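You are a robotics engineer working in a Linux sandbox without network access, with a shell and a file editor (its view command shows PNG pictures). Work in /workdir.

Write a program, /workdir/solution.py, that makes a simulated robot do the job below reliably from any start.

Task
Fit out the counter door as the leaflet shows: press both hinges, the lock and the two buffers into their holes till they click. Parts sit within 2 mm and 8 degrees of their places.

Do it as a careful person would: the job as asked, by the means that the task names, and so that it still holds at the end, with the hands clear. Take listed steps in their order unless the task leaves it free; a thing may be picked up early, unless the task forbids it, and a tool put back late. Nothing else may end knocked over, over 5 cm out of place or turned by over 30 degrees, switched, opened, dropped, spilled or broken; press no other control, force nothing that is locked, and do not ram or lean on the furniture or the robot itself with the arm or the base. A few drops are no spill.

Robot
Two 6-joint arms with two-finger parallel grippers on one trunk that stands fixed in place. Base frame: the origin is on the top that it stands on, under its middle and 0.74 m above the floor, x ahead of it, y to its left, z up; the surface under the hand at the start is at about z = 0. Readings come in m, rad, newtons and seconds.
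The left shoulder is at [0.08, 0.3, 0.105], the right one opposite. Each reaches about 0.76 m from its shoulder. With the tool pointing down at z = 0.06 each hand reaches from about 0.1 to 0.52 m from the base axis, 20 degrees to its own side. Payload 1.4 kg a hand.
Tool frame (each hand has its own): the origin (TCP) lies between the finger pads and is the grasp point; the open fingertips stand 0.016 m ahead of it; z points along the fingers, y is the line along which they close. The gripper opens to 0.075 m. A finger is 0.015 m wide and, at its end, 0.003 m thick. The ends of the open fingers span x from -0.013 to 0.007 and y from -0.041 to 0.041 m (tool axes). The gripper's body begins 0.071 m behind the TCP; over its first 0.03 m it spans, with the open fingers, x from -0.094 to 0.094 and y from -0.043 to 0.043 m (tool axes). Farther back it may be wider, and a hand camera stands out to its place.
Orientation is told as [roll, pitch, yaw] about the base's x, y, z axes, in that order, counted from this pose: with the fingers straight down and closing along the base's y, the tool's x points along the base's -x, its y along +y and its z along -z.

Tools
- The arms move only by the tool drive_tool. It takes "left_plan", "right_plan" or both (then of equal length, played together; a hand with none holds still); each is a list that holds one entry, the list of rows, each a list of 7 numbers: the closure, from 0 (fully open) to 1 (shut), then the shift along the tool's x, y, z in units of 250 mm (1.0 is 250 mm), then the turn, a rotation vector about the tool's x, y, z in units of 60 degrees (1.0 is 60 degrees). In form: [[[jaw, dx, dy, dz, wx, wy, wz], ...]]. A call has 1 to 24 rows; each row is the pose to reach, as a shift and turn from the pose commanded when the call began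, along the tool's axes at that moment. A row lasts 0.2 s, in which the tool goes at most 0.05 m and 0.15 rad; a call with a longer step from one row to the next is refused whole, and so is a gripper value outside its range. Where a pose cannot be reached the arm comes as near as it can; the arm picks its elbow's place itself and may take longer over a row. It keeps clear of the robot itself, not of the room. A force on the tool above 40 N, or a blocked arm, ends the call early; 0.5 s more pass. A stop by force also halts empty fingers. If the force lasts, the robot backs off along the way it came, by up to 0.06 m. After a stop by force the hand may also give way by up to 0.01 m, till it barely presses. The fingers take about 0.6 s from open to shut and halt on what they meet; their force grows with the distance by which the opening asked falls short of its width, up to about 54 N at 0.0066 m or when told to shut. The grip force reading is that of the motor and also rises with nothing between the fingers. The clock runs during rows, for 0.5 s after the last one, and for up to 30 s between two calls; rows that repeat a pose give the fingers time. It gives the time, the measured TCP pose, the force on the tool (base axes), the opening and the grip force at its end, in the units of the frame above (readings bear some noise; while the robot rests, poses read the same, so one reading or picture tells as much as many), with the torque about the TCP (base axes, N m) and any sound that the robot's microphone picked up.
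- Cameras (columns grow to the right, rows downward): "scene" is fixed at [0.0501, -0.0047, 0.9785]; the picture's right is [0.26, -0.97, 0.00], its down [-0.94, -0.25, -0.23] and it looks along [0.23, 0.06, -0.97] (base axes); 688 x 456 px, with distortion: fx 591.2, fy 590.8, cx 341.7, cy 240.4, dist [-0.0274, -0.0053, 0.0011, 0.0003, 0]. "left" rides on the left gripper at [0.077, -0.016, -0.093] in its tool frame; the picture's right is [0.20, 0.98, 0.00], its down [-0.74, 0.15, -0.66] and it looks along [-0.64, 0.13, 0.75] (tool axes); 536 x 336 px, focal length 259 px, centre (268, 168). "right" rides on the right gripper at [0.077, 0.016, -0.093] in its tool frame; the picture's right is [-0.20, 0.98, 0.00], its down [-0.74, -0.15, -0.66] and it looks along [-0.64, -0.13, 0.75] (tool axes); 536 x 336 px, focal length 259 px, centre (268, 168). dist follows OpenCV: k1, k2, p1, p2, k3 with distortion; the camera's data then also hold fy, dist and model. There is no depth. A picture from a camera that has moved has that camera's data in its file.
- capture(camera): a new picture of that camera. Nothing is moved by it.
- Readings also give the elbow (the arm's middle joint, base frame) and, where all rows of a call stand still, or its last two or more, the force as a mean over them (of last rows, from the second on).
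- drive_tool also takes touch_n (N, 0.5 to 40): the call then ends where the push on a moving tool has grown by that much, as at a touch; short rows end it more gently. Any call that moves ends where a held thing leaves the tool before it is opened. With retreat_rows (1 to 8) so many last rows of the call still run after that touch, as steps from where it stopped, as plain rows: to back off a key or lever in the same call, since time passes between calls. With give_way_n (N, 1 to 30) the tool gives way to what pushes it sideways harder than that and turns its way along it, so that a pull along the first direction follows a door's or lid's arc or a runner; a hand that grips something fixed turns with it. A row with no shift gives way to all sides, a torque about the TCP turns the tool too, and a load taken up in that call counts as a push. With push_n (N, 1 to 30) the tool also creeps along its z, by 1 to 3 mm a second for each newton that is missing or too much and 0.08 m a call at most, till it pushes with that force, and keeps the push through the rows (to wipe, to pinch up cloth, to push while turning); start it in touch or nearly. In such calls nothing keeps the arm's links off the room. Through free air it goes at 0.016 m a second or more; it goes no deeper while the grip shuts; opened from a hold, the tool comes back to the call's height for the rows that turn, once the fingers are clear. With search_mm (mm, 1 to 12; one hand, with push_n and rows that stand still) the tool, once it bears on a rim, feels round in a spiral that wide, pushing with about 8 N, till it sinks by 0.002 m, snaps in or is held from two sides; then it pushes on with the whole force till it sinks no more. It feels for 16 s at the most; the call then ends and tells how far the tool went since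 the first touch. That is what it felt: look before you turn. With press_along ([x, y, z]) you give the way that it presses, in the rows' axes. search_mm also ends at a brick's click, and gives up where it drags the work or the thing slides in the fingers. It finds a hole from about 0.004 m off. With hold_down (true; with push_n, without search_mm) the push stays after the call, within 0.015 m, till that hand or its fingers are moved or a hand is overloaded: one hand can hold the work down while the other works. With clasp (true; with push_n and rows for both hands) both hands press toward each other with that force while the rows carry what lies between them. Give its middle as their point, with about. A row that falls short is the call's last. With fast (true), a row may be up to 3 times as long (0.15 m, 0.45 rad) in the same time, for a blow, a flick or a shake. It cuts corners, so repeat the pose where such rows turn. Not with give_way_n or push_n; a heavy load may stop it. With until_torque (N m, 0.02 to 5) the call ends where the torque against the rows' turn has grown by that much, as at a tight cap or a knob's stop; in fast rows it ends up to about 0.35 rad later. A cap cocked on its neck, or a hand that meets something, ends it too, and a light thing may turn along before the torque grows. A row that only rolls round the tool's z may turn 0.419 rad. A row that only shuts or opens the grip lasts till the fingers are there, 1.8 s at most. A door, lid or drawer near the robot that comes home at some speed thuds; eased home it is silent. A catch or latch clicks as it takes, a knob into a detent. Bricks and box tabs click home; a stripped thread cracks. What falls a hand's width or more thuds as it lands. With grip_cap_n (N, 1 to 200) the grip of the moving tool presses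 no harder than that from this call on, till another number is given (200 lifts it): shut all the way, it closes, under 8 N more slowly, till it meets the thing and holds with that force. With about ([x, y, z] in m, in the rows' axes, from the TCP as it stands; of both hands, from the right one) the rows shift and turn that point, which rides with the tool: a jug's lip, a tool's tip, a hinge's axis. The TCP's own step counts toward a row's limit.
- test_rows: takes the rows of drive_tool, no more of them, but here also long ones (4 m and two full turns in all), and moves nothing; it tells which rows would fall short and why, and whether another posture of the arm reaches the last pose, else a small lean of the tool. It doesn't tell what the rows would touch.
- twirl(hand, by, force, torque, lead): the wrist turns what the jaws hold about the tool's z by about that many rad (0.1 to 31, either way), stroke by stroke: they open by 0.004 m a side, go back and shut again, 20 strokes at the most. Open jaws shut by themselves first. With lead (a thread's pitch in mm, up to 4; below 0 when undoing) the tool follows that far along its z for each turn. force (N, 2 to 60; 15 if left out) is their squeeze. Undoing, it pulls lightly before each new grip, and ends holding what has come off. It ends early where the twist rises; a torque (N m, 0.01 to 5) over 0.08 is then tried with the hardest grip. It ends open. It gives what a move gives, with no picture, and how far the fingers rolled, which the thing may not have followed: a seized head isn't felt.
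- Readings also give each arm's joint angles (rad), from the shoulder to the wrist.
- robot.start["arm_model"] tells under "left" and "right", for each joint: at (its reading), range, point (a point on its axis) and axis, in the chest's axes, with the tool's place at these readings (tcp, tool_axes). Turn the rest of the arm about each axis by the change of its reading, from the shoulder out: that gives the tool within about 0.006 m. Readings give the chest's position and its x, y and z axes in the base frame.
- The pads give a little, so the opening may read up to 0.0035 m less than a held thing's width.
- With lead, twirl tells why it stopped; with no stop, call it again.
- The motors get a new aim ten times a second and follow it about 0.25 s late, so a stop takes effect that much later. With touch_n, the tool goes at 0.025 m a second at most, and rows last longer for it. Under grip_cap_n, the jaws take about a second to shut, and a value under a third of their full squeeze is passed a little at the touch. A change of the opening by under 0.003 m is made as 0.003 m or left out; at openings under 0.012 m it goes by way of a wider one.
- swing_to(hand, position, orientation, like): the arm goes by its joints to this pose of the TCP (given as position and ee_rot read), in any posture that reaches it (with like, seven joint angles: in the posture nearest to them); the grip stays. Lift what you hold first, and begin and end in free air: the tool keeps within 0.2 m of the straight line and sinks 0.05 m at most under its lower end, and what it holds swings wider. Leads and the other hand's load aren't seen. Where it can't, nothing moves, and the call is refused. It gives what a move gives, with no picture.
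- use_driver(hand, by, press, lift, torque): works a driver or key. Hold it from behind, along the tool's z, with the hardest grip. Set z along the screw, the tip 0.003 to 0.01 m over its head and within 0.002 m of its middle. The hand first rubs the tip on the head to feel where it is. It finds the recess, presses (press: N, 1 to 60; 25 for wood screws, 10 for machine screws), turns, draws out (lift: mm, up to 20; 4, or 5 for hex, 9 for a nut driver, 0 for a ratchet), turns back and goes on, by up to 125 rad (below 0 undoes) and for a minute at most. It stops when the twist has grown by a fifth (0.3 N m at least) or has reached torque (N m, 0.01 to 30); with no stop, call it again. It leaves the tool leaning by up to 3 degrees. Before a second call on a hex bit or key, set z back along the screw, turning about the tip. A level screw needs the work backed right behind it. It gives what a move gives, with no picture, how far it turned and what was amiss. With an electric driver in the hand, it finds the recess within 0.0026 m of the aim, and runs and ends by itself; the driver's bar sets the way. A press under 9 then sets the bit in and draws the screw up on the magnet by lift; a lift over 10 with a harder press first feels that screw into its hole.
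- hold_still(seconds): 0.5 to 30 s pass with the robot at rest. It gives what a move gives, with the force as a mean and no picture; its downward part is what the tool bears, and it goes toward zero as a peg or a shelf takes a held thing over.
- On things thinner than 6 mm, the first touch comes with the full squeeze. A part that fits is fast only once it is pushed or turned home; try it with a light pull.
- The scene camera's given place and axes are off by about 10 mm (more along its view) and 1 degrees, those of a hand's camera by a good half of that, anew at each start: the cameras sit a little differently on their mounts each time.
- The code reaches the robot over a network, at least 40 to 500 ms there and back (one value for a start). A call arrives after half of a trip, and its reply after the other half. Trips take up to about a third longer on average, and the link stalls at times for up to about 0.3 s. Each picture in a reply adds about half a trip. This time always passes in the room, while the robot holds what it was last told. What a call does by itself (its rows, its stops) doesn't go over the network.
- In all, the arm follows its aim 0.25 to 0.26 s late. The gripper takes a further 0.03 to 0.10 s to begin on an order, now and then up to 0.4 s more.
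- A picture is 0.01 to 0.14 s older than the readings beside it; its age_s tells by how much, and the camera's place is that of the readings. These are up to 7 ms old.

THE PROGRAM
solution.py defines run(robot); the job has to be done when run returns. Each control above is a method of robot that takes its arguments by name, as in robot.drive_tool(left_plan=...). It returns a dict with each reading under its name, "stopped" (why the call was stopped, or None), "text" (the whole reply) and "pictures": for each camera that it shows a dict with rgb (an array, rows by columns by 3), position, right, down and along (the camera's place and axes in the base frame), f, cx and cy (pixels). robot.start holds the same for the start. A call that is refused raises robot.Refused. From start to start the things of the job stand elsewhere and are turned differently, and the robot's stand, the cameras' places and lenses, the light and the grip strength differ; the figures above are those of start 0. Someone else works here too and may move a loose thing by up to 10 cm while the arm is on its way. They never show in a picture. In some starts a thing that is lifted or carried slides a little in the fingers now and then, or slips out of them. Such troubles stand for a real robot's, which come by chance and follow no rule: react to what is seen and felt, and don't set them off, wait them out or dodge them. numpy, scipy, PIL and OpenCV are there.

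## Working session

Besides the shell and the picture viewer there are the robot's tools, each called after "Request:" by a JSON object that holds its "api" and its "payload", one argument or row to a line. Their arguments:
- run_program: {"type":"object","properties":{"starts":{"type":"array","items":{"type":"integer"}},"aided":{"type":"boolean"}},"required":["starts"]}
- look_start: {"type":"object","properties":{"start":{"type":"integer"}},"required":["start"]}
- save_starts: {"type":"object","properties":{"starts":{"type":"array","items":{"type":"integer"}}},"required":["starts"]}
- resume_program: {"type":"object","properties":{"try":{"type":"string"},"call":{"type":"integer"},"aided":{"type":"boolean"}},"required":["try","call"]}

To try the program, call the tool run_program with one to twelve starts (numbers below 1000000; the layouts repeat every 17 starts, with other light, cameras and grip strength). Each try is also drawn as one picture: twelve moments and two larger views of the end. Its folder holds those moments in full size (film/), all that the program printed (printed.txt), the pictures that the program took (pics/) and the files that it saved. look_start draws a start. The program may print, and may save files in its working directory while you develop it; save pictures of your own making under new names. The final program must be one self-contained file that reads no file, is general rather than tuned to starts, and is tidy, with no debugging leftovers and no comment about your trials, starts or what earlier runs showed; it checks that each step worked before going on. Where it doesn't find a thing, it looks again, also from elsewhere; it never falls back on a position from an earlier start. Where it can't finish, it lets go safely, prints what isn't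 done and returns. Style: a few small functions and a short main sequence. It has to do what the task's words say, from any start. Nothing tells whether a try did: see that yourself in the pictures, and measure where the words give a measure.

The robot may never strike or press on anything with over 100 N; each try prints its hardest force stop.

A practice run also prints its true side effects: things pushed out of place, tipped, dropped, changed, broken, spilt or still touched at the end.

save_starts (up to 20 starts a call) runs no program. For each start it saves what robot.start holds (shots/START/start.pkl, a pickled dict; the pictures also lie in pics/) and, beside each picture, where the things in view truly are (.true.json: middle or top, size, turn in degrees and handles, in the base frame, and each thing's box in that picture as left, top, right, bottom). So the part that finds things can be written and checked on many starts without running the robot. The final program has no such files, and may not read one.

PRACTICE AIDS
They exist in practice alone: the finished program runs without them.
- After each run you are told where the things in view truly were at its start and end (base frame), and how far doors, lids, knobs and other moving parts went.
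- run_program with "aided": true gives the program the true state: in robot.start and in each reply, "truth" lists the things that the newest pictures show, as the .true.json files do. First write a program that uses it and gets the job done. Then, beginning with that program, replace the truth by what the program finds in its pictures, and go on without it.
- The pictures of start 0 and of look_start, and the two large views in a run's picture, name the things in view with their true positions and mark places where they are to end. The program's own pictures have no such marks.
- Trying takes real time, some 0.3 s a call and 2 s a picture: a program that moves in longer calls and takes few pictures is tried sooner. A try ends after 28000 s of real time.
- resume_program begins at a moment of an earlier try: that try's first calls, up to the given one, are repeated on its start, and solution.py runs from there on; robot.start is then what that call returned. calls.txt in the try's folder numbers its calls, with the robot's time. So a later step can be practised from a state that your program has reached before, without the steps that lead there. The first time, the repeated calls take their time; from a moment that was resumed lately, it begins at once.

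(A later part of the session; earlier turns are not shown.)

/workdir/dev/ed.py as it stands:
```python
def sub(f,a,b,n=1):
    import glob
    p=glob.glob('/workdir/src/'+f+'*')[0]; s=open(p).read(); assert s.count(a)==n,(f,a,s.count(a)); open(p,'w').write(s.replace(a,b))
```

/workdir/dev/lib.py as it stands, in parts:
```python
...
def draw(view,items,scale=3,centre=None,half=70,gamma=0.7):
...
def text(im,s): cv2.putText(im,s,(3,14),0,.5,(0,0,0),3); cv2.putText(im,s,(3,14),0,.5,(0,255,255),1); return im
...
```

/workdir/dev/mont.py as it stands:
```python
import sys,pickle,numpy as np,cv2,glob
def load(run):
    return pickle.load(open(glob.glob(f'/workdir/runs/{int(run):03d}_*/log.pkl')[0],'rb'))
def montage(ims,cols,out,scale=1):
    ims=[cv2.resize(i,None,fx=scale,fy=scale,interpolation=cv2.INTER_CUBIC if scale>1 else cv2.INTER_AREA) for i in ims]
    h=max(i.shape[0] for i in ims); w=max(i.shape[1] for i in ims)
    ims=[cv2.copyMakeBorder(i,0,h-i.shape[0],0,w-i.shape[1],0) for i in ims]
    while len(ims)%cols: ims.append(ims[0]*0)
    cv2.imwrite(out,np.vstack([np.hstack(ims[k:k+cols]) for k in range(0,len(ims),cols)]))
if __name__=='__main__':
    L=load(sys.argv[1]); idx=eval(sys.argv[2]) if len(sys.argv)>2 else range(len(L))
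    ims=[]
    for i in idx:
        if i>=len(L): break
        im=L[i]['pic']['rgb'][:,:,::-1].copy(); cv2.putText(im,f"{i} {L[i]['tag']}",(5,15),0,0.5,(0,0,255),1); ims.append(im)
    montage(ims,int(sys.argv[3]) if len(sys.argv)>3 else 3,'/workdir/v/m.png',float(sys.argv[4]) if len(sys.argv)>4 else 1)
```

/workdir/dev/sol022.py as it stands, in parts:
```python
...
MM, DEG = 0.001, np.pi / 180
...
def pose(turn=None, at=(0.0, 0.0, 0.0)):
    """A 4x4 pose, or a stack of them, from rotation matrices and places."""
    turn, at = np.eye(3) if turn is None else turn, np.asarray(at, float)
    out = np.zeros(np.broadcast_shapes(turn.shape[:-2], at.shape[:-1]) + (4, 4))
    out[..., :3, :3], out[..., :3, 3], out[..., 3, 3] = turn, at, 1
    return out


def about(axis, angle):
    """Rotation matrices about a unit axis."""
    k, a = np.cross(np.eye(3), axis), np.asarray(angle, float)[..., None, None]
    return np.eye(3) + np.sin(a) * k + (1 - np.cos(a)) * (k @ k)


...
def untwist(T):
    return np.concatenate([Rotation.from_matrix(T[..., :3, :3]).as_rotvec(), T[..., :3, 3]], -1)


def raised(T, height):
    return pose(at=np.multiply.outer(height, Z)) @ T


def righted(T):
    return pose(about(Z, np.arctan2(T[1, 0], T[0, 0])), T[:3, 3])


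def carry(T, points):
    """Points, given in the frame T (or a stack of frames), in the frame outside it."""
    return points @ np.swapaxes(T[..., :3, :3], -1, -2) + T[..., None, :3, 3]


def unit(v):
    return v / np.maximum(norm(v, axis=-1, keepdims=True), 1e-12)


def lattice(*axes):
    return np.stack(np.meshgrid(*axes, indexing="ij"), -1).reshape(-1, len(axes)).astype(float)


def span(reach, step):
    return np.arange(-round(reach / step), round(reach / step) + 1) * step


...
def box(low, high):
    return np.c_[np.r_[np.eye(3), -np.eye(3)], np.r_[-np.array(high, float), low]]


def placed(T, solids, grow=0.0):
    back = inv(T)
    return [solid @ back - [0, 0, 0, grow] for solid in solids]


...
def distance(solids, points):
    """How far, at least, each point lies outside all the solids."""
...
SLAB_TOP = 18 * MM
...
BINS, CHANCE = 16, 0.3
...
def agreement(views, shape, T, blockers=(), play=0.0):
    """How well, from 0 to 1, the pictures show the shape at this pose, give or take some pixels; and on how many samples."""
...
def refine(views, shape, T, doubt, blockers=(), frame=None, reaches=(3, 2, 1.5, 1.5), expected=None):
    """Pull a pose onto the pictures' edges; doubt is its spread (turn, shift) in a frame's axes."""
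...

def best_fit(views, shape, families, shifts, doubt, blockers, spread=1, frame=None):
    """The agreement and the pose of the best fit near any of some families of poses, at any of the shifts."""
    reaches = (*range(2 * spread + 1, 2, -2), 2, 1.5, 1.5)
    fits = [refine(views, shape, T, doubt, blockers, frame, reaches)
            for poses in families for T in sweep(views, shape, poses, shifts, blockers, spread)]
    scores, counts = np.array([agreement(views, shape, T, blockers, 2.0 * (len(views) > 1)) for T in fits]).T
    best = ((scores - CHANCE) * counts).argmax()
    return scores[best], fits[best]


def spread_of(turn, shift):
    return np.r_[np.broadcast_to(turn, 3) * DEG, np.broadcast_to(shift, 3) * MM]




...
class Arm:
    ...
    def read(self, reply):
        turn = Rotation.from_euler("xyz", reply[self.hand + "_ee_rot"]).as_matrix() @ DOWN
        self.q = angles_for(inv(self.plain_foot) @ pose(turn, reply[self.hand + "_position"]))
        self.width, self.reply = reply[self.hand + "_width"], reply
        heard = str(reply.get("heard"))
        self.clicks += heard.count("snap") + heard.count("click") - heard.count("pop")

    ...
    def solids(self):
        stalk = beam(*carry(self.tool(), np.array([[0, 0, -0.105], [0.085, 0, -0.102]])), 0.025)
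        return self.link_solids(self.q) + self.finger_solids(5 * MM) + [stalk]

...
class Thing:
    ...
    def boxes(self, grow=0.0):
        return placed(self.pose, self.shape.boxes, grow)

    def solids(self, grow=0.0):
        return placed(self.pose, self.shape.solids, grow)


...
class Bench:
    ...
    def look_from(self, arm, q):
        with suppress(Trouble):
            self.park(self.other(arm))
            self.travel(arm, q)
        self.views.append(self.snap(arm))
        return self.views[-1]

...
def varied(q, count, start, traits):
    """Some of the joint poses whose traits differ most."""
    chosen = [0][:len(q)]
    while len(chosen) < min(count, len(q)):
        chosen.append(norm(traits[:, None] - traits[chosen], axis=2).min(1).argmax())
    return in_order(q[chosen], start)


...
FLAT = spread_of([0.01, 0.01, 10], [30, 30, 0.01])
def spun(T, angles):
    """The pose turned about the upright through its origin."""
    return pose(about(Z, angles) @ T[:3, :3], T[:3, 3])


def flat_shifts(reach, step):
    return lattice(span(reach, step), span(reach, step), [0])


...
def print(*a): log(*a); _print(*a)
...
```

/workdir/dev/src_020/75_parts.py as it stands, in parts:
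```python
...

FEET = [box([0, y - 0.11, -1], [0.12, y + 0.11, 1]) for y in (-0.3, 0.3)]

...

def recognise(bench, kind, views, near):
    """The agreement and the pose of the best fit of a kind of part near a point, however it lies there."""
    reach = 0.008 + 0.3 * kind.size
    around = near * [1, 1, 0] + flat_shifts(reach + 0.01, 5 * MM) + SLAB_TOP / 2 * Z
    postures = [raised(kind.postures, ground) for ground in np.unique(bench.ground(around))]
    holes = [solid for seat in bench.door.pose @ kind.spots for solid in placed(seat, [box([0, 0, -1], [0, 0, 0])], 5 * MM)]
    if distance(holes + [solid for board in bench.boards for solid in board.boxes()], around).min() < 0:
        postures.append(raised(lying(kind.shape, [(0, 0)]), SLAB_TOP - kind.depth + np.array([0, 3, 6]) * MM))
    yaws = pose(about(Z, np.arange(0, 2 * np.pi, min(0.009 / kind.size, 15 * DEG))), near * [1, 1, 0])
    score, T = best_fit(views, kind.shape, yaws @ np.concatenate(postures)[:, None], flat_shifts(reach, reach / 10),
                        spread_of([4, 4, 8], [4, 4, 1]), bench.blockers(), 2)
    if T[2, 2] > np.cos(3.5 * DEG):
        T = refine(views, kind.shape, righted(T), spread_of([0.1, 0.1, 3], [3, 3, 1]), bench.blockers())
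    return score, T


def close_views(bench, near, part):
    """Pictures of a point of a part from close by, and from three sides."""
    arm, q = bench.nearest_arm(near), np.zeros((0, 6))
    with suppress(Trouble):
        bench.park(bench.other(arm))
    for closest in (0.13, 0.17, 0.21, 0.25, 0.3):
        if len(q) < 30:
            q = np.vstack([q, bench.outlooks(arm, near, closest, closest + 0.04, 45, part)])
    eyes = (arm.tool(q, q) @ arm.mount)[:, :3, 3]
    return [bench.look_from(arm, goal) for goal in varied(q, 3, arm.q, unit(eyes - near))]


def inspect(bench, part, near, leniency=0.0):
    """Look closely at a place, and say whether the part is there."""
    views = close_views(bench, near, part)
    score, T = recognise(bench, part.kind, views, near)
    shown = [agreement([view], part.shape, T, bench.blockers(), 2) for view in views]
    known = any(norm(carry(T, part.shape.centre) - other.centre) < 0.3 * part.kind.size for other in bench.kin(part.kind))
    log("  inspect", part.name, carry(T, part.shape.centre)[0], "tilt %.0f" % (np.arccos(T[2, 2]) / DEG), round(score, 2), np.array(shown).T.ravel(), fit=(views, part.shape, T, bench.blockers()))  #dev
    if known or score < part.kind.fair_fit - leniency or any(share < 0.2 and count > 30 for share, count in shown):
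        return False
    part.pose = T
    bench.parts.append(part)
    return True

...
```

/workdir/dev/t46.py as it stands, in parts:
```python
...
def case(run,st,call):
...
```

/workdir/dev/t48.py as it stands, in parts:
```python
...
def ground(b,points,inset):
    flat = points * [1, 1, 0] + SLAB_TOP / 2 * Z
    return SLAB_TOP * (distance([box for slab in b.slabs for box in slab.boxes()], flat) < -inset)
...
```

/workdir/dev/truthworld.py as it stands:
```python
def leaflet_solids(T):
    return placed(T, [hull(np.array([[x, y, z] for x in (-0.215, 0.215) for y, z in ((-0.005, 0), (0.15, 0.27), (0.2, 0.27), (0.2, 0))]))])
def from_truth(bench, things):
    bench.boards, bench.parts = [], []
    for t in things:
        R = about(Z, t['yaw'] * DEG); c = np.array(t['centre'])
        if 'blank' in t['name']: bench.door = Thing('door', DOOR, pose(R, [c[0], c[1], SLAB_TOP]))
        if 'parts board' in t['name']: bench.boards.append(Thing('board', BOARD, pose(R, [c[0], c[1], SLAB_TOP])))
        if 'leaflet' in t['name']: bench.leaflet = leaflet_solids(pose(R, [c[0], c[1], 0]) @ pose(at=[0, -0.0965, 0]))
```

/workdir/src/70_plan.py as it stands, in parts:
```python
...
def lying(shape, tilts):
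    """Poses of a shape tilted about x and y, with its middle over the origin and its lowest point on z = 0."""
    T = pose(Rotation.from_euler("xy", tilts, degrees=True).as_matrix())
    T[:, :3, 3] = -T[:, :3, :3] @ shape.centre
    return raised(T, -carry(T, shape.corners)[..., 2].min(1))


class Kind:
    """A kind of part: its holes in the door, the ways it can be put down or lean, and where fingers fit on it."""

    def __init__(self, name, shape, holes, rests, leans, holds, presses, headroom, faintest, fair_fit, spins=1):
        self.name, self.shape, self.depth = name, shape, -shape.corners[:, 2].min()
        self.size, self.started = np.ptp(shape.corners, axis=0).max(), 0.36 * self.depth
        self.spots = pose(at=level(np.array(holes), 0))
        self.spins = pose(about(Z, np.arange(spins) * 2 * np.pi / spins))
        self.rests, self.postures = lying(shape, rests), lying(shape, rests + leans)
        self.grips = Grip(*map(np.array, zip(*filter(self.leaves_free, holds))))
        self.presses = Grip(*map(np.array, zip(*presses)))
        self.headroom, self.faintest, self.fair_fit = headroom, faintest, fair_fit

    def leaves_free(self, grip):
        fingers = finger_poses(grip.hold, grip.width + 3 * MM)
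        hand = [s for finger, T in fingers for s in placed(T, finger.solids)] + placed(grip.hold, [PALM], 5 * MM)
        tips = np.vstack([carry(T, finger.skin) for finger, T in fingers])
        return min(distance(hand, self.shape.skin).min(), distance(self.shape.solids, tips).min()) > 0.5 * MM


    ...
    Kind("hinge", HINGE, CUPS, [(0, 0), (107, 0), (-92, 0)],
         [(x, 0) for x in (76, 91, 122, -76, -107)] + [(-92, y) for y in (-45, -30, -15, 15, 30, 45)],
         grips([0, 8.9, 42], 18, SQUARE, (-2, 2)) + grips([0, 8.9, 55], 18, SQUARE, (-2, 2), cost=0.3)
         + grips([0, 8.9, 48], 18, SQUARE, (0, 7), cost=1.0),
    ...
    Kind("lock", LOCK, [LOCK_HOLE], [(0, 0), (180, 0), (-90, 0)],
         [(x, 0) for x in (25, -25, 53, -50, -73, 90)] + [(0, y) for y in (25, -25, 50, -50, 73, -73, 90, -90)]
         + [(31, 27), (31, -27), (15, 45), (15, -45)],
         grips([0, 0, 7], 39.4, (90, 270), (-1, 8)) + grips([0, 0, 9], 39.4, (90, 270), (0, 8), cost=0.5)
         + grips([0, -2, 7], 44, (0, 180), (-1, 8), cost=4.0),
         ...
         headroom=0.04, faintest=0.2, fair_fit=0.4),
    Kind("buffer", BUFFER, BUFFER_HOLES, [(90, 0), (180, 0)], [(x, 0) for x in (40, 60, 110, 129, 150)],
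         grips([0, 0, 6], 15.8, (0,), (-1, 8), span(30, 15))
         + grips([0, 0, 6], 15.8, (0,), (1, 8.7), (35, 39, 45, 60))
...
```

```bash
cd /workdir/dev; python - <<'E'
from ed import sub
s=open('/workdir/src/75_parts.py').read()
a=s.index('def recognise('); b=s.index('def close_views')
s=s[:a]+'''def recognise(bench, kind, views, near):
    """The agreement and the pose of the best fit of a kind of part near a point: at one of its rests, or else any way up."""
    reach, blockers = 0.008 + 0.2 * kind.size, bench.blockers()
    around = near * [1, 1, 0] + flat_shifts(reach + 0.01, 5 * MM) + SLAB_TOP / 2 * Z
    postures = [raised(kind.rests, ground) for ground in np.unique(bench.ground(around))]
    holes = [solid for seat in bench.door.pose @ kind.spots for solid in placed(seat, [box([0, 0, -1], [0, 0, 0])], 5 * MM)]
    if distance(holes + [solid for board in bench.boards for solid in board.boxes()], around).min() < 0:
        postures.append(raised(lying(kind.shape, [(0, 0)]), SLAB_TOP - kind.depth + np.array([0, 3, 6]) * MM))
    yaws = pose(about(Z, np.arange(0, 2 * np.pi, min(0.009 / kind.size, 15 * DEG))), near * [1, 1, 0])
    score, T = best_fit(views, kind.shape, yaws @ np.concatenate(postures)[:, None], flat_shifts(reach, reach / 10),
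                        spread_of([4, 4, 8], [4, 4, 1]), blockers, 2)
    log("   stage 1 %.2f" % score, carry(T, kind.shape.centre)[0] / MM, "tilt %.0f" % (np.arccos(T[2, 2]) / DEG))  #dev
    if 0.1 < score < kind.fair_fit + 0.07:
        yaws = pose(about(Z, np.arange(24) * 15 * DEG), near * [1, 1, 0] + SLAB_TOP * Z)
        families = np.array_split((yaws @ lying(kind.shape, TUMBLES)[:, None]).reshape(-1, 4, 4), 8)
        shifts = lattice(span(reach, reach / 6), span(reach, reach / 6), np.linspace(0, -SLAB_TOP, 4))
        fit = best_fit(views, kind.shape, families, shifts, spread_of(6, 4), blockers, 3)
        if merit(views, kind.shape, fit[1], blockers) > merit(views, kind.shape, T, blockers) + 4:
            score, T = fit
    if T[2, 2] > np.cos(3.5 * DEG):
        T = refine(views, kind.shape, righted(T), spread_of([0.1, 0.1, 3], [3, 3, 1]), blockers)
    return score, T


def follow_slabs(bench, views):
    """Follow the door or a board if these views show it clearly shifted, and with the door the parts in its holes."""
    blockers, door = [solid for part in bench.parts for solid in part.solids(MM)], bench.door.pose
    for slab in bench.slabs:
        score, count = agreement(views, slab.shape, slab.pose, blockers, 2.0)
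        if score < 0.4 and count > 100:
            better, T = best_fit(views, slab.shape, [spun(slab.pose, span(12 * DEG, 1.5 * DEG))],
                                 flat_shifts(0.03, 2 * MM), FLAT, blockers, 2)
            log("  slab", slab.name, "%.2f %d %.2f" % (score, count, better), untwist(inv(slab.pose) @ T) / spread_of(1, 1))  #dev
            slab.pose = T if better > max(0.5, score + 0.2) else slab.pose
    for part in bench.parts:
        if part.spot is not None:
            part.pose = bench.door.pose @ inv(door) @ part.pose


'''+s[b:]
open('/workdir/src/75_parts.py','w').write(s)
sub('75','''    return [bench.look_from(arm, goal) for goal in varied(q, 3, arm.q, unit(eyes - near))]
''','''    views = [bench.look_from(arm, goal) for goal in varied(q, 3, arm.q, unit(eyes - near))]
    follow_slabs(bench, views)
    return views
''')
sub('75','''FEET = [''','''TUMBLES = [(np.arccos(1 - (k + 0.5) / 60) / DEG, 137.5 * k) for k in range(120)]
FEET = [''')
sub('30','''def best_fit(''','''def merit(views, shape, T, blockers):
    """How many more of the shape's edge samples the pictures show than they would by chance."""
    score, count = agreement(views, shape, T, blockers, 2.0 * (len(views) > 1))
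    return (score - CHANCE) * count


def best_fit(''')
sub('30','''    scores, counts = np.array([agreement(views, shape, T, blockers, 2.0 * (len(views) > 1)) for T in fits]).T
    best = ((scores - CHANCE) * counts).argmax()
    return scores[best], fits[best]
''','''    best = max(fits, key=lambda T: merit(views, shape, T, blockers))
    return agreement(views, shape, best, blockers, 2.0 * (len(views) > 1))[0], best
''')
sub('70','''    """Poses of a shape tilted about x and y, with its middle over the origin and its lowest point on z = 0."""
    T = pose(Rotation.from_euler("xy", tilts, degrees=True).as_matrix())
''','''    """Poses of a shape at some (tilt, roll), with its middle over the origin and its lowest point on z = 0."""
    T = pose(Rotation.from_euler("XZ", tilts, degrees=True).as_matrix())
''')
sub('70','"""A kind of part: its holes in the door, the ways it can be put down or lean, and where fingers fit on it."""','"""A kind of part: its holes in the door, the ways it can be put down, and where fingers fit on it."""')
sub('70','holes, rests, leans, holds','holes, rests, holds')
sub('70','self.rests, self.postures = lying(shape, rests), lying(shape, rests + leans)','self.rests = lying(shape, rests)')
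sub('70','''         [(x, 0) for x in (76, 91, 122, -76, -107)] + [(-92, y) for y in (-45, -30, -15, 15, 30, 45)],
''','')
sub('70','''         [(x, 0) for x in (25, -25, 53, -50, -73, 90)] + [(0, y) for y in (25, -25, 50, -50, 73, -73, 90, -90)]
         + [(31, 27), (31, -27), (15, 45), (15, -45)],
''','')
sub('70',''' [(x, 0) for x in (40, 60, 110, 129, 150)],
''','''
''')
E
python - <<'E'
from scipy.spatial.transform import Rotation
try: print(Rotation.from_euler("XZ",[(90,0),(90,30)],degrees=True).as_matrix().round(2))
except Exception as e: print(e)
E
cat > t52.py <<'E'
from t46 import *
import re
def log(*a,fit=None): print('     ',*a)
import lib
lib.log=log
for rs in sys.argv[1:]:
    run,st=rs.split(':'); lines=open(f'/workdir/runs/{int(run):03d}_start{st}/log.txt').read().split('\n'); peaks_=[]
    for l in lines:
        w=l.split()
        if ' peak ' in l: peaks_.append(np.array(l.split('[')[1].split(']')[0].split(),float))
        if ' inspect ' not in l or (st=='46' and int(w[0])>420) or (st in('37','38') and int(w[0])>430): continue
        b,kind,views,c=case(run,st,int(w[0]))
        P=[p for p in peaks_ if norm((p-c)[:2])<.04]; near=P[-1] if P else c+b.dice.uniform(-.005,.005,3)
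        t=time.time(); follow_slabs(b,views); s,T=recognise(b,kind,views,near)
        old=l.split(']')[1].split()
        print(st,w[0],kind.name,'near',((near-c)/MM)[:2].round(),'old t%s %s'%(old[1],old[2]),'new t%.0f %.2f'%(np.arccos(T[2,2])/DEG,s),((carry(T,kind.shape.centre)[0]-c)/MM).round(),'%.0fs'%(time.time()-t),flush=True)
E
(python t52.py 22:46 22:44 22:47 22:48 22:50 20:34 20:35 20:36 20:37 20:38 > /tmp/a.txt 2>&1 & python t52.py 22:63 22:54 22:55 20:39 20:40 20:41 20:42 20:43 20:45 20:49 > /tmp/b.txt 2>&1; wait); cat /tmp/a.txt /tmp/b.txt | wc -l
```

```text
[[[ 1.    0.    0.  ]
  [ 0.    0.   -1.  ]
  [ 0.    1.    0.  ]]

 [[ 0.87 -0.5   0.  ]
  [ 0.    0.   -1.  ]
  [ 0.5   0.87  0.  ]]]
20
```

```bash
cat /tmp/a.txt /tmp/b.txt
```

```text
Traceback (most recent call last):
  File "/workdir/dev/t52.py", line 12, in <module>
    b,kind,views,c=case(run,st,int(w[0]))
                   ~~~~^^^^^^^^^^^^^^^^^^
  File "/workdir/dev/t46.py", line 3, in case
    b=load_bench(run,st,call,True); L=b.L
  File "/workdir/dev/lib.py", line 65, in load_bench
    ns=sorted(int(f.split('bench')[-1][:-4]) for f in glob.glob(D+'/bench*.pkl')); n=ns[0] if n is None else max(k for k in ns if k<=n)
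                                                                                                             ~~~^^^^^^^^^^^^^^^^^^^^^^^
ValueError: max() iterable argument is empty
Traceback (most recent call last):
  File "/workdir/dev/t52.py", line 12, in <module>
    b,kind,views,c=case(run,st,int(w[0]))
                   ~~~~^^^^^^^^^^^^^^^^^^
  File "/workdir/dev/t46.py", line 3, in case
    b=load_bench(run,st,call,True); L=b.L
  File "/workdir/dev/lib.py", line 65, in load_bench
    ns=sorted(int(f.split('bench')[-1][:-4]) for f in glob.glob(D+'/bench*.pkl')); n=ns[0] if n is None else max(k for k in ns if k<=n)
                                                                                                             ~~~^^^^^^^^^^^^^^^^^^^^^^^
ValueError: max() iterable argument is empty
```

```bash
cd /workdir/dev; sed -i 's/max(k for k in ns if k<=n)/max([ns[0]]+[k for k in ns if k<=n])/' lib.py
(python t52.py 22:46 22:44 22:47 22:48 22:50 20:34 20:35 20:36 20:37 20:38 > /tmp/a.txt 2>&1 & python t52.py 22:63 22:54 22:55 20:39 20:40 20:41 20:42 20:43 20:45 20:49 > /tmp/b.txt 2>&1; wait); cat /tmp/a.txt /tmp/b.txt | wc -l
```

```text
Still running in the background as job /tmp/bash_jobs.1000/0a117f57b0ee (pid 9364).
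```

```bash
cat /tmp/bash_jobs.1000/0a117f57b0ee/rc 2>/dev/null; grep -v "stage 1" /tmp/a.txt /tmp/b.txt -h | cut -c1-150
```

```text
0
46 122 hinge near [ 1. -7.] old t93 0.43 new t93 0.42 [0. 1. 0.] 60s
46 135 hinge near [ 9. -3.] old t107 0.48 new t106 0.50 [ 1. -1.  0.] 58s
46 147 hinge near [ 1. -7.] old t92 0.43 new t91 0.43 [0. 0. 1.] 57s
46 149 hinge near [0. 5.] old t0 0.0 new t0 0.00 [-24. -19.   0.] 0s
46 172 hinge near [ 1. -3.] old t90 0.43 new t94 0.42 [1. 0. 0.] 52s
46 181 lock near [1. 1.] old t0 0.56 new t0 0.55 [-0. -0. -0.] 3s
46 193 buffer near [-1. -2.] old t179 0.79 new t179 0.79 [0. 0. 0.] 1s
46 205 buffer near [-4. -2.] old t179 0.67 new t179 0.67 [-0. -0. -0.] 1s
46 238 hinge near [0. 5.] old t0 0.64 new t0 0.64 [0. 0. 0.] 4s
        slab board 0.19 214 0.69 [ 0.    0.   -2.92 -4.59  1.57 -0.  ]
46 312 hinge near [0. 5.] old t0 0.25 new t138 0.31 [ 16.  26. -13.] 57s
        slab board 0.19 198 0.65 [ 0.   -0.   -2.98 -3.76  1.26 -0.  ]
46 333 hinge near [19. 20.] old t89 0.32 new t95 0.43 [ 2. -4.  5.] 59s
        slab board 0.17 258 0.73 [-0.   -0.   -2.93 -3.45  1.81 -0.  ]
46 343 hinge near [0. 5.] old t96 0.45 new t95 0.47 [ 0.  5. -2.] 61s
        slab board 0.16 222 0.70 [ 0.  -0.  -3.1 -3.8  0.4 -0. ]
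46 359 hinge near [19. 23.] old t91 0.37 new t95 0.48 [ 4. -2.  5.] 70s
        slab board 0.18 224 0.60 [ 0.   -0.   -3.11 -3.83  0.68 -0.  ]
46 381 hinge near [14. 24.] old t93 0.32 new t96 0.45 [ 1. -0.  5.] 64s
        slab board 0.21 284 0.70 [ 0.   -0.   -3.   -3.99  1.68 -0.  ]
46 392 hinge near [0. 5.] old t93 0.35 new t94 0.45 [23. -0.  7.] 53s
        slab board 0.20 239 0.68 [ 0.   -0.   -3.23 -4.17  1.37 -0.  ]
46 414 hinge near [ 31. -19.] old t93 0.37 new t95 0.50 [22.  5.  6.] 50s
44 114 hinge near [-1.  4.] old t0 0.71 new t0 0.72 [-0. -0.  1.] 5s
44 126 hinge near [-4. -6.] old t0 0.78 new t0 0.78 [-0.  0.  0.] 5s
44 137 lock near [-2.  2.] old t0 0.54 new t0 0.54 [ 0. -0.  0.] 3s
44 148 buffer near [2. 2.] old t91 0.83 new t91 0.83 [ 0. -0.  0.] 1s
44 159 buffer near [-5. -2.] old t89 0.71 new t89 0.72 [ 0. -0.  0.] 1s
44 350 buffer near [0. 5.] old t129 0.32 new t90 0.23 [-9.  0. -3.] 16s
44 375 buffer near [2. 3.] old t90 0.7 new t90 0.70 [ 0. -0.  0.] 0s
44 402 buffer near [0. 5.] old t88 0.85 new t88 0.85 [-0.  0. -0.] 0s
44 482 buffer near [0. 5.] old t89 0.81 new t89 0.81 [-0.  0. -0.] 1s
44 507 buffer near [0. 5.] old t90 0.8 new t90 0.80 [-0. -0. -0.] 0s
47 114 hinge near [-4. -6.] old t0 0.67 new t0 0.66 [-0.  0. -0.] 5s
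47 125 hinge near [-3.  6.] old t0 0.76 new t0 0.76 [-0.  0.  0.] 5s
47 134 lock near [-1.  5.] old t0 0.65 new t0 0.65 [-0.  0. -0.] 3s
47 146 buffer near [0. 3.] old t90 0.79 new t90 0.79 [ 0. -0.  0.] 2s
47 158 buffer near [-1.  1.] old t0 0.9 new t0 0.90 [-0. -0. -0.] 1s
47 275 lock near [0. 5.] old t0 0.55 new t0 0.55 [ 0. -0. -0.] 2s
47 400 buffer near [0. 5.] old t89 0.81 new t91 0.83 [-0. -2. -1.] 1s
48 118 hinge near [-4. -7.] old t0 0.76 new t0 0.77 [-0.  0. -0.] 5s
48 131 hinge near [-8.  6.] old t0 0.76 new t0 0.76 [ 0. -0.  0.] 5s
48 140 lock near [-6.  0.] old t4 0.69 new t4 0.68 [ 0. -0.  0.] 4s
48 149 buffer near [3. 4.] old t89 0.81 new t89 0.80 [ 0.  0. -0.] 1s
48 162 buffer near [ 0. -2.] old t90 0.83 new t89 0.82 [-0.  0.  0.] 1s
48 337 buffer near [0. 5.] old t90 0.88 new t90 0.88 [-0.  0. -0.] 1s
48 414 buffer near [0. 5.] old t89 0.82 new t89 0.67 [0. 1. 1.] 0s
50 115 hinge near [ 0. -5.] old t0 0.73 new t0 0.75 [ 0.  0. -0.] 5s
50 127 hinge near [-7.  6.] old t0 0.75 new t0 0.75 [ 0.  0. -0.] 5s
50 138 lock near [0. 0.] old t0 0.57 new t0 0.57 [ 0. -0.  0.] 2s
50 148 buffer near [-4. -1.] old t89 0.66 new t88 0.65 [1. 1. 3.] 17s
50 159 buffer near [-4. -2.] old t89 0.85 new t89 0.85 [-0.  0.  0.] 0s
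50 324 buffer near [0. 5.] old t91 0.78 new t91 0.78 [-0.  0. -0.] 0s
50 405 buffer near [0. 5.] old t90 0.8 new t90 0.79 [-0. -0. -0.] 0s
34 116 hinge near [-5. -6.] old t0 0.7 new t0 0.70 [-0. -0. -0.] 5s
34 127 hinge near [-5.  6.] old t0 0.74 new t0 0.74 [-0.  0. -0.] 5s
34 137 lock near [-1.  2.] old t0 0.72 new t0 0.70 [ 1. -1. -1.] 3s
34 147 buffer near [0. 4.] old t90 0.72 new t89 0.72 [-0.  0. -0.] 1s
34 160 buffer near [ 0. -2.] old t110 0.3 new t74 0.30 [-1. -7. -3.] 17s
34 172 buffer near [ 2. -3.] old t150 0.42 new t32 0.64 [  5.  -3. -15.] 18s
34 182 buffer near [  1. -13.] old t90 0.13 new t90 0.11 [ 1. -1. -0.] 17s
34 192 buffer near [-10. -12.] old t150 0.23 new t90 0.13 [-16. -10. -22.] 16s
34 216 buffer near [-2.  0.] old t89 0.79 new t89 0.79 [-0. -0.  0.] 0s
34 414 buffer near [0. 1.] old t150 0.62 new t98 0.65 [-0. -3. -2.] 18s
34 445 buffer near [0. 5.] old t90 0.01 new t90 0.01 [12. -1. -0.] 0s
34 467 buffer near [1. 3.] old t179 0.83 new t179 0.83 [-0.  0.  0.] 1s
34 495 buffer near [0. 5.] old t91 0.8 new t91 0.81 [-0.  0. -0.] 0s
35 110 hinge near [3. 7.] old t0 0.75 new t0 0.75 [-0.  0. -0.] 7s
35 122 hinge near [-11.   0.] old t0 0.8 new t0 0.80 [-0.  0. -0.] 6s
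35 131 lock near [-9.  2.] old t0 0.69 new t0 0.69 [-0. -0.  0.] 4s
35 141 buffer near [ 3. -1.] old t91 0.85 new t91 0.85 [-0.  0. -0.] 2s
35 152 buffer near [ 2. -5.] old t89 0.62 new t91 0.67 [ 1. -7.  0.] 18s
35 262 lock near [15.  8.] old t4 0.69 new t0 0.64 [-0.  1. -1.] 4s
35 288 lock near [0. 5.] old t27 0.25 new t120 0.28 [-14.  18.   9.] 37s
35 310 lock near [4. 1.] old t52 0.57 new t52 0.61 [ 2. -2.  2.] 53s
35 382 lock near [-8.  1.] old t4 0.66 new t0 0.66 [ 1. -0.  1.] 6s
35 448 buffer near [0. 5.] old t89 0.87 new t89 0.83 [ 0. -1.  0.] 1s
35 527 buffer near [0. 5.] old t91 0.86 new t91 0.86 [-0. -0. -0.] 1s
35 556 buffer near [0. 5.] old t91 0.86 new t91 0.86 [-0.  0.  0.] 1s
36 119 hinge near [-3. -7.] old t0 0.56 new t0 0.56 [-0. -0.  0.] 9s
36 132 hinge near [-6.  7.] old t0 0.78 new t0 0.78 [ 0. -0.  0.] 9s
36 142 lock near [ 3. -6.] old t0 0.58 new t0 0.58 [-0. -0.  0.] 6s
36 154 buffer near [4. 2.] old t91 0.8 new t91 0.80 [ 0. -0.  0.] 1s
36 167 buffer near [1. 0.] old t91 0.8 new t91 0.80 [-0. -0.  0.] 3s
36 325 buffer near [0. 5.] old t89 0.84 new t89 0.84 [-0. -0. -0.] 1s
36 402 buffer near [0. 5.] old t90 0.56 new t94 0.69 [-0.  2. -3.] 27s
36 425 buffer near [-4.  1.] old t91 0.5 new t91 0.66 [-0.  0. -1.] 1s
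36 434 buffer near [2. 3.] old t0 0.17 new t90 0.18 [  5.   6. -11.] 29s
36 447 buffer near [-33.  13.] old t90 0.23 new t138 0.22 [-42.  20.  15.] 26s
36 457 buffer near [  7. -11.] old t60 0.21 new t90 0.19 [-2.  1. -0.] 26s
36 483 buffer near [-4.  0.] old t90 0.75 new t90 0.75 [-0. -0.  0.] 1s
37 112 hinge near [-3.  8.] old t0 0.67 new t0 0.67 [-0.  0. -0.] 9s
37 123 hinge near [-4. -8.] old t0 0.58 new t0 0.58 [-1.  0. -0.] 8s
37 136 lock near [1. 1.] old t0 0.55 new t0 0.55 [-0. -0.  0.] 5s
37 146 buffer near [-1.  5.] old t89 0.73 new t89 0.73 [-0.  0. -0.] 3s
37 157 buffer near [1. 5.] old t179 0.48 new t179 0.48 [ 0. -0.  0.] 23s
37 168 buffer near [ 5. -2.] old t40 0.55 new t13 0.63 [ 4. -3.  3.] 25s
37 181 buffer near [2. 8.] old t60 0.21 new t90 0.18 [ 2.  2. -0.] 21s
37 192 buffer near [-5. 14.] old t90 0.68 new t90 0.81 [-0.  0. -0.] 3s
37 218 buffer near [1. 0.] old t179 0.62 new t179 0.63 [-1. -1.  0.] 26s
38 113 hinge near [-2.  8.] old t0 0.63 new t0 0.63 [ 0.  0. -1.] 7s
38 126 hinge near [-6. -7.] old t0 0.79 new t0 0.70 [ 1.  1. -3.] 8s
38 139 lock near [-1.  3.] old t0 0.48 new t0 0.43 [1. 1. 1.] 56s
38 149 buffer near [3. 1.] old t91 0.53 new t91 0.54 [-0.  0. -0.] 28s
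38 161 buffer near [-3.  0.] old t90 0.86 new t91 0.83 [0. 0. 0.] 1s
38 173 buffer near [-15. -15.] old t90 0.02 new t90 0.01 [-17. -21.  -0.] 1s
38 182 buffer near [0. 0.] old t179 0.39 new t45 0.59 [  4.   1. -13.] 25s
38 205 buffer near [ 6. -1.] old t90 0.78 new t90 0.79 [-0. -0. -0.] 1s
38 355 buffer near [0. 5.] old t90 0.83 new t90 0.85 [-0. -1.  1.] 1s
38 422 buffer near [ 7. -1.] old t90 0.78 new t90 0.78 [ 0.  0. -0.] 1s
63 117 hinge near [12.  1.] old t106 0.57 new t106 0.57 [-0. -0.  0.] 10s
63 129 hinge near [1. 1.] old t91 0.59 new t92 0.60 [0. 0. 1.] 60s
63 138 lock near [1. 1.] old t0 0.51 new t0 0.53 [-0. -0.  0.] 3s
63 151 buffer near [2. 1.] old t180 0.77 new t180 0.77 [-0.  0.  0.] 2s
63 163 buffer near [-4. -1.] old t179 0.78 new t179 0.77 [-0.  0.  0.] 2s
63 195 hinge near [0. 5.] old t0 0.64 new t0 0.65 [-0. -0. -0.] 4s
63 264 hinge near [0. 5.] old t0 0.63 new t0 0.63 [-0. -0. -0.] 3s
63 381 buffer near [0. 5.] old t180 0.86 new t180 0.86 [-0. -0.  0.] 1s
63 405 buffer near [0. 5.] old t89 0.81 new t89 0.81 [ 0.  0. -0.] 1s
63 490 buffer near [0. 5.] old t179 0.71 new t179 0.70 [ 0.  0. -0.] 1s
63 522 buffer near [0. 5.] old t90 0.83 new t90 0.83 [ 0. -0.  0.] 1s
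54 115 hinge near [-8. -8.] old t0 0.65 new t0 0.65 [-0. -0. -0.] 6s
54 127 hinge near [-6.  9.] old t0 0.7 new t0 0.71 [-0.  0. -0.] 6s
54 137 lock near [-4.  2.] old t0 0.53 new t0 0.53 [-0. -0.  1.] 3s
54 147 buffer near [-1.  6.] old t90 0.77 new t90 0.77 [-0. -0.  0.] 2s
54 159 buffer near [0. 0.] old t178 0.72 new t178 0.72 [-0. -0. -0.] 2s
54 375 buffer near [0. 1.] old t178 0.64 new t179 0.63 [-0. -0.  0.] 19s
54 401 buffer near [0. 5.] old t179 0.69 new t179 0.68 [ 0.  0. -0.] 1s
54 429 buffer near [0. 5.] old t90 0.8 new t90 0.80 [ 0. -0.  0.] 1s
55 115 hinge near [2. 5.] old t0 0.71 new t0 0.71 [ 0.  0. -0.] 6s
55 129 hinge near [-7. -7.] old t0 0.73 new t0 0.73 [-0. -0. -0.] 6s
55 142 lock near [-2.  0.] old t0 0.63 new t0 0.62 [-0.  0. -0.] 3s
55 151 buffer near [2. 2.] old t90 0.84 new t90 0.85 [ 0. -0. -0.] 1s
55 163 buffer near [-4. -2.] old t90 0.8 new t90 0.80 [ 0. -0.  0.] 1s
55 326 buffer near [0. 5.] old t90 0.83 new t91 0.83 [-0. -0. -0.] 1s
55 401 buffer near [0. 5.] old t90 0.85 new t90 0.85 [ 0.  0. -0.] 1s
39 116 hinge near [-2. -8.] old t0 0.59 new t0 0.59 [ 0. -0. -0.] 6s
39 129 hinge near [-4.  6.] old t0 0.67 new t0 0.67 [ 0. -0. -0.] 5s
39 139 lock near [-4. -4.] old t0 0.53 new t0 0.54 [-0.  0. -0.] 4s
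39 152 buffer near [ 1. -2.] old t89 0.59 new t89 0.60 [-0.  0. -0.] 18s
39 164 buffer near [12.  4.] old t90 0.05 new t90 0.05 [-0. -0. -0.] 0s
39 174 buffer near [ 1. -2.] old t179 0.32 new t58 0.56 [ -1.  -3. -10.] 16s
39 185 buffer near [-7. -4.] old t40 0.5 new t11 0.64 [-5. -4.  3.] 16s
39 198 buffer near [ 0. -6.] old t90 0.12 new t90 0.12 [ 0. -0. -0.] 16s
39 221 buffer near [4. 1.] old t89 0.81 new t89 0.80 [-0. -0. -0.] 1s
39 292 hinge near [0. 5.] old t0 0.59 new t0 0.59 [ 0. -0. -0.] 3s
39 406 buffer near [0. 5.] old t90 0.71 new t90 0.71 [ 0. -0. -0.] 1s
39 489 buffer near [0. 5.] old t90 0.82 new t90 0.82 [ 0.  0. -0.] 1s
40 113 hinge near [-1.  5.] old t0 0.56 new t0 0.55 [ 0. -0.  0.] 6s
40 125 hinge near [-6. -9.] old t0 0.76 new t0 0.77 [-0.  0. -0.] 6s
40 138 lock near [ 1. -1.] old t0 0.57 new t0 0.57 [ 0. -0. -0.] 4s
40 147 buffer near [-2.  2.] old t91 0.72 new t90 0.71 [-0.  0. -0.] 2s
40 158 buffer near [ 1. -3.] old t91 0.76 new t91 0.75 [-0. -0.  0.] 1s
40 319 buffer near [0. 5.] old t89 0.85 new t89 0.84 [ 0. -0.  0.] 1s
40 399 buffer near [0. 5.] old t90 0.73 new t90 0.73 [ 0. -0. -0.] 1s
41 114 hinge near [-4. -8.] old t0 0.53 new t0 0.54 [ 0. -0. -0.] 7s
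41 127 hinge near [-5.  6.] old t0 0.64 new t0 0.63 [-0. -0.  0.] 7s
41 136 lock near [-1.  2.] old t0 0.56 new t0 0.57 [-0. -0.  0.] 3s
41 147 buffer near [ 2. -1.] old t89 0.79 new t89 0.79 [0. 0. 0.] 1s
41 160 buffer near [0. 0.] old t0 0.84 new t0 0.84 [ 0.  0. -0.] 1s
41 359 buffer near [0. 5.] old t89 0.76 new t89 0.76 [ 0. -0.  0.] 1s
42 116 hinge near [ 0. -8.] old t0 0.61 new t0 0.61 [ 0. -0.  0.] 5s
42 128 hinge near [-6.  8.] old t0 0.78 new t0 0.78 [-0.  0.  0.] 6s
42 138 lock near [-2.  1.] old t0 0.71 new t0 0.71 [ 0. -0. -0.] 3s
42 151 buffer near [  4. -11.] old t60 0.01 new t90 0.01 [-7. -9.  1.] 1s
42 162 buffer near [-2.  3.] old t89 0.84 new t89 0.84 [-0.  0.  0.] 2s
42 174 buffer near [-10. -13.] old t90 0.01 new t90 0.01 [ 1. -1. -0.] 1s
42 184 buffer near [-3.  2.] old t179 0.36 new t7 0.57 [  3.  -0. -16.] 21s
42 196 buffer near [-14.   4.] old t89 0.21 new t89 0.23 [-1. -2.  0.] 27s
42 206 buffer near [ 7. 11.] old t91 0.76 new t91 0.82 [1. 0. 1.] 2s
42 232 buffer near [-1. -5.] old t89 0.71 new t89 0.71 [ 0.  0. -0.] 1s
42 404 buffer near [0. 5.] old t89 0.77 new t89 0.76 [ 0. -0. -0.] 1s
42 475 buffer near [ 6. 11.] old t90 0.88 new t90 0.88 [ 0. -0.  0.] 1s
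42 496 buffer near [ 6. 11.] old t90 0.79 new t90 0.79 [-0. -0. -0.] 1s
42 515 buffer near [ 6. 11.] old t92 0.79 new t92 0.79 [-0.  0. -0.] 1s
42 543 buffer near [0. 5.] old t90 0.76 new t90 0.76 [-0. -0.  0.] 0s
42 572 buffer near [0. 5.] old t90 0.75 new t90 0.75 [-0. -0.  0.] 1s
42 587 buffer near [0. 5.] old t88 0.74 new t88 0.74 [-0.  0.  0.] 1s
43 119 hinge near [-4. -6.] old t0 0.67 new t0 0.65 [-0.  0. -1.] 6s
43 131 hinge near [-5.  7.] old t0 0.61 new t0 0.61 [-1.  0.  1.] 6s
43 140 lock near [-4.  0.] old t0 0.53 new t0 0.55 [-0.  0. -0.] 5s
43 153 buffer near [-2.  0.] old t40 0.59 new t86 0.71 [0. 2. 2.] 24s
43 165 buffer near [-4.  1.] old t128 0.74 new t122 0.56 [ 0.  2. -0.] 22s
43 537 buffer near [-1.  0.] old t130 0.61 new t133 0.57 [-1.  0.  1.] 26s
43 549 buffer near [1. 4.] old t61 0.67 new t90 0.66 [-0. -1.  1.] 2s
43 630 buffer near [0. 5.] old t91 0.72 new t91 0.72 [ 0. -0. -0.] 1s
43 659 buffer near [0. 5.] old t90 0.64 new t90 0.65 [-0. -0. -0.] 27s
43 710 buffer near [0. 5.] old t179 0.67 new t179 0.65 [-0.  0.  0.] 2s
43 742 buffer near [0. 5.] old t89 0.82 new t89 0.82 [-0.  0.  0.] 1s
43 769 buffer near [0. 5.] old t151 0.56 new t92 0.61 [ 1. -0. -5.] 21s
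43 791 buffer near [-2.  1.] old t92 0.65 new t92 0.65 [ 0. -0. -0.] 1s
45 112 hinge near [-8.  5.] old t0 0.78 new t0 0.78 [0. 0. 0.] 8s
45 117 hinge near [-15.  -1.] old t0 0.7 new t0 0.70 [-0.  0.  0.] 4s
45 129 lock near [0. 4.] old t0 0.67 new t0 0.67 [0. 0. 0.] 3s
45 141 buffer near [-15.   9.] old t60 0.1 new t90 0.08 [-3.  7.  1.] 0s
45 153 buffer near [-4.  4.] old t90 0.82 new t90 0.82 [0. 0. 0.] 2s
45 164 buffer near [-14.   6.] old t90 0.13 new t96 0.19 [ 0. -4.  6.] 16s
45 174 buffer near [3. 3.] old t40 0.65 new t31 0.60 [4. 1. 2.] 17s
45 331 buffer near [0. 5.] old t89 0.88 new t89 0.88 [-0. -0. -0.] 1s
45 390 buffer near [ -8. -11.] old t180 0.29 new t90 0.34 [  4. -21.  -2.] 10s
45 479 buffer near [2. 4.] old t90 0.7 new t90 0.70 [ 0.  0. -0.] 1s
45 511 buffer near [0. 5.] old t90 0.89 new t90 0.89 [-0.  0. -0.] 0s
49 111 hinge near [ 2. -5.] old t0 0.59 new t0 0.59 [-0. -0. -0.] 5s
49 124 hinge near [15. -3.] old t91 0.43 new t88 0.39 [-0. -2.  0.] 50s
49 146 hinge near [-29.  25.] old t91 0.47 new t87 0.39 [-2. -1.  1.] 46s
49 155 lock near [ -5. -12.] old t4 0.63 new t4 0.62 [ 0. -0.  0.] 4s
49 164 buffer near [1. 3.] old t89 0.68 new t88 0.67 [1. 0. 0.] 17s
49 175 buffer near [3. 0.] old t90 0.8 new t90 0.80 [-0. -0.  0.] 2s
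49 244 hinge near [0. 5.] old t0 0.62 new t0 0.60 [-1.  1.  1.] 2s
49 358 buffer near [0. 5.] old t91 0.71 new t91 0.71 [-0. -0.  0.] 1s
49 431 buffer near [0. 5.] old t90 0.77 new t90 0.77 [-0.  0. -0.] 1s
49 485 buffer near [0. 5.] old t0 0.87 new t0 0.86 [-1. -0.  1.] 1s
```

```bash
cd /workdir/dev; cat > t53.py <<'E'
from t46 import *
ims=[]
for rs in sys.argv[2:]:
    run,st,call=rs.split(':'); b,kind,views,c=case(run,st,int(call))
    s,T=recognise(b,kind,views,c); m=carry(T,kind.shape.centre)[0]
    ims+=[text(draw(v,[(kind.shape,T,b.blockers())],4,m,28),'%s %s %.2f t%.0f z%.0f'%(st,call,s,np.arccos(T[2,2])/DEG,m[2]/MM)) for v in views]
montage(ims,6,'../v/%s.png'%sys.argv[1])
E
(python t53.py a 20:34:172 20:37:168 20:38:182 20:39:174 20:39:185 20:42:184 20:45:174 20:37:157 & python t53.py b 20:34:414 20:35:152 20:36:402 20:43:153 20:43:165 20:43:537 20:43:769 20:38:149; wait); python -c "
import cv2,numpy as np; cv2.imwrite('../v/m.png',np.vstack([cv2.imread('../v/a.png'),cv2.imread('../v/b.png')]))"
```

```text
(no output)
```

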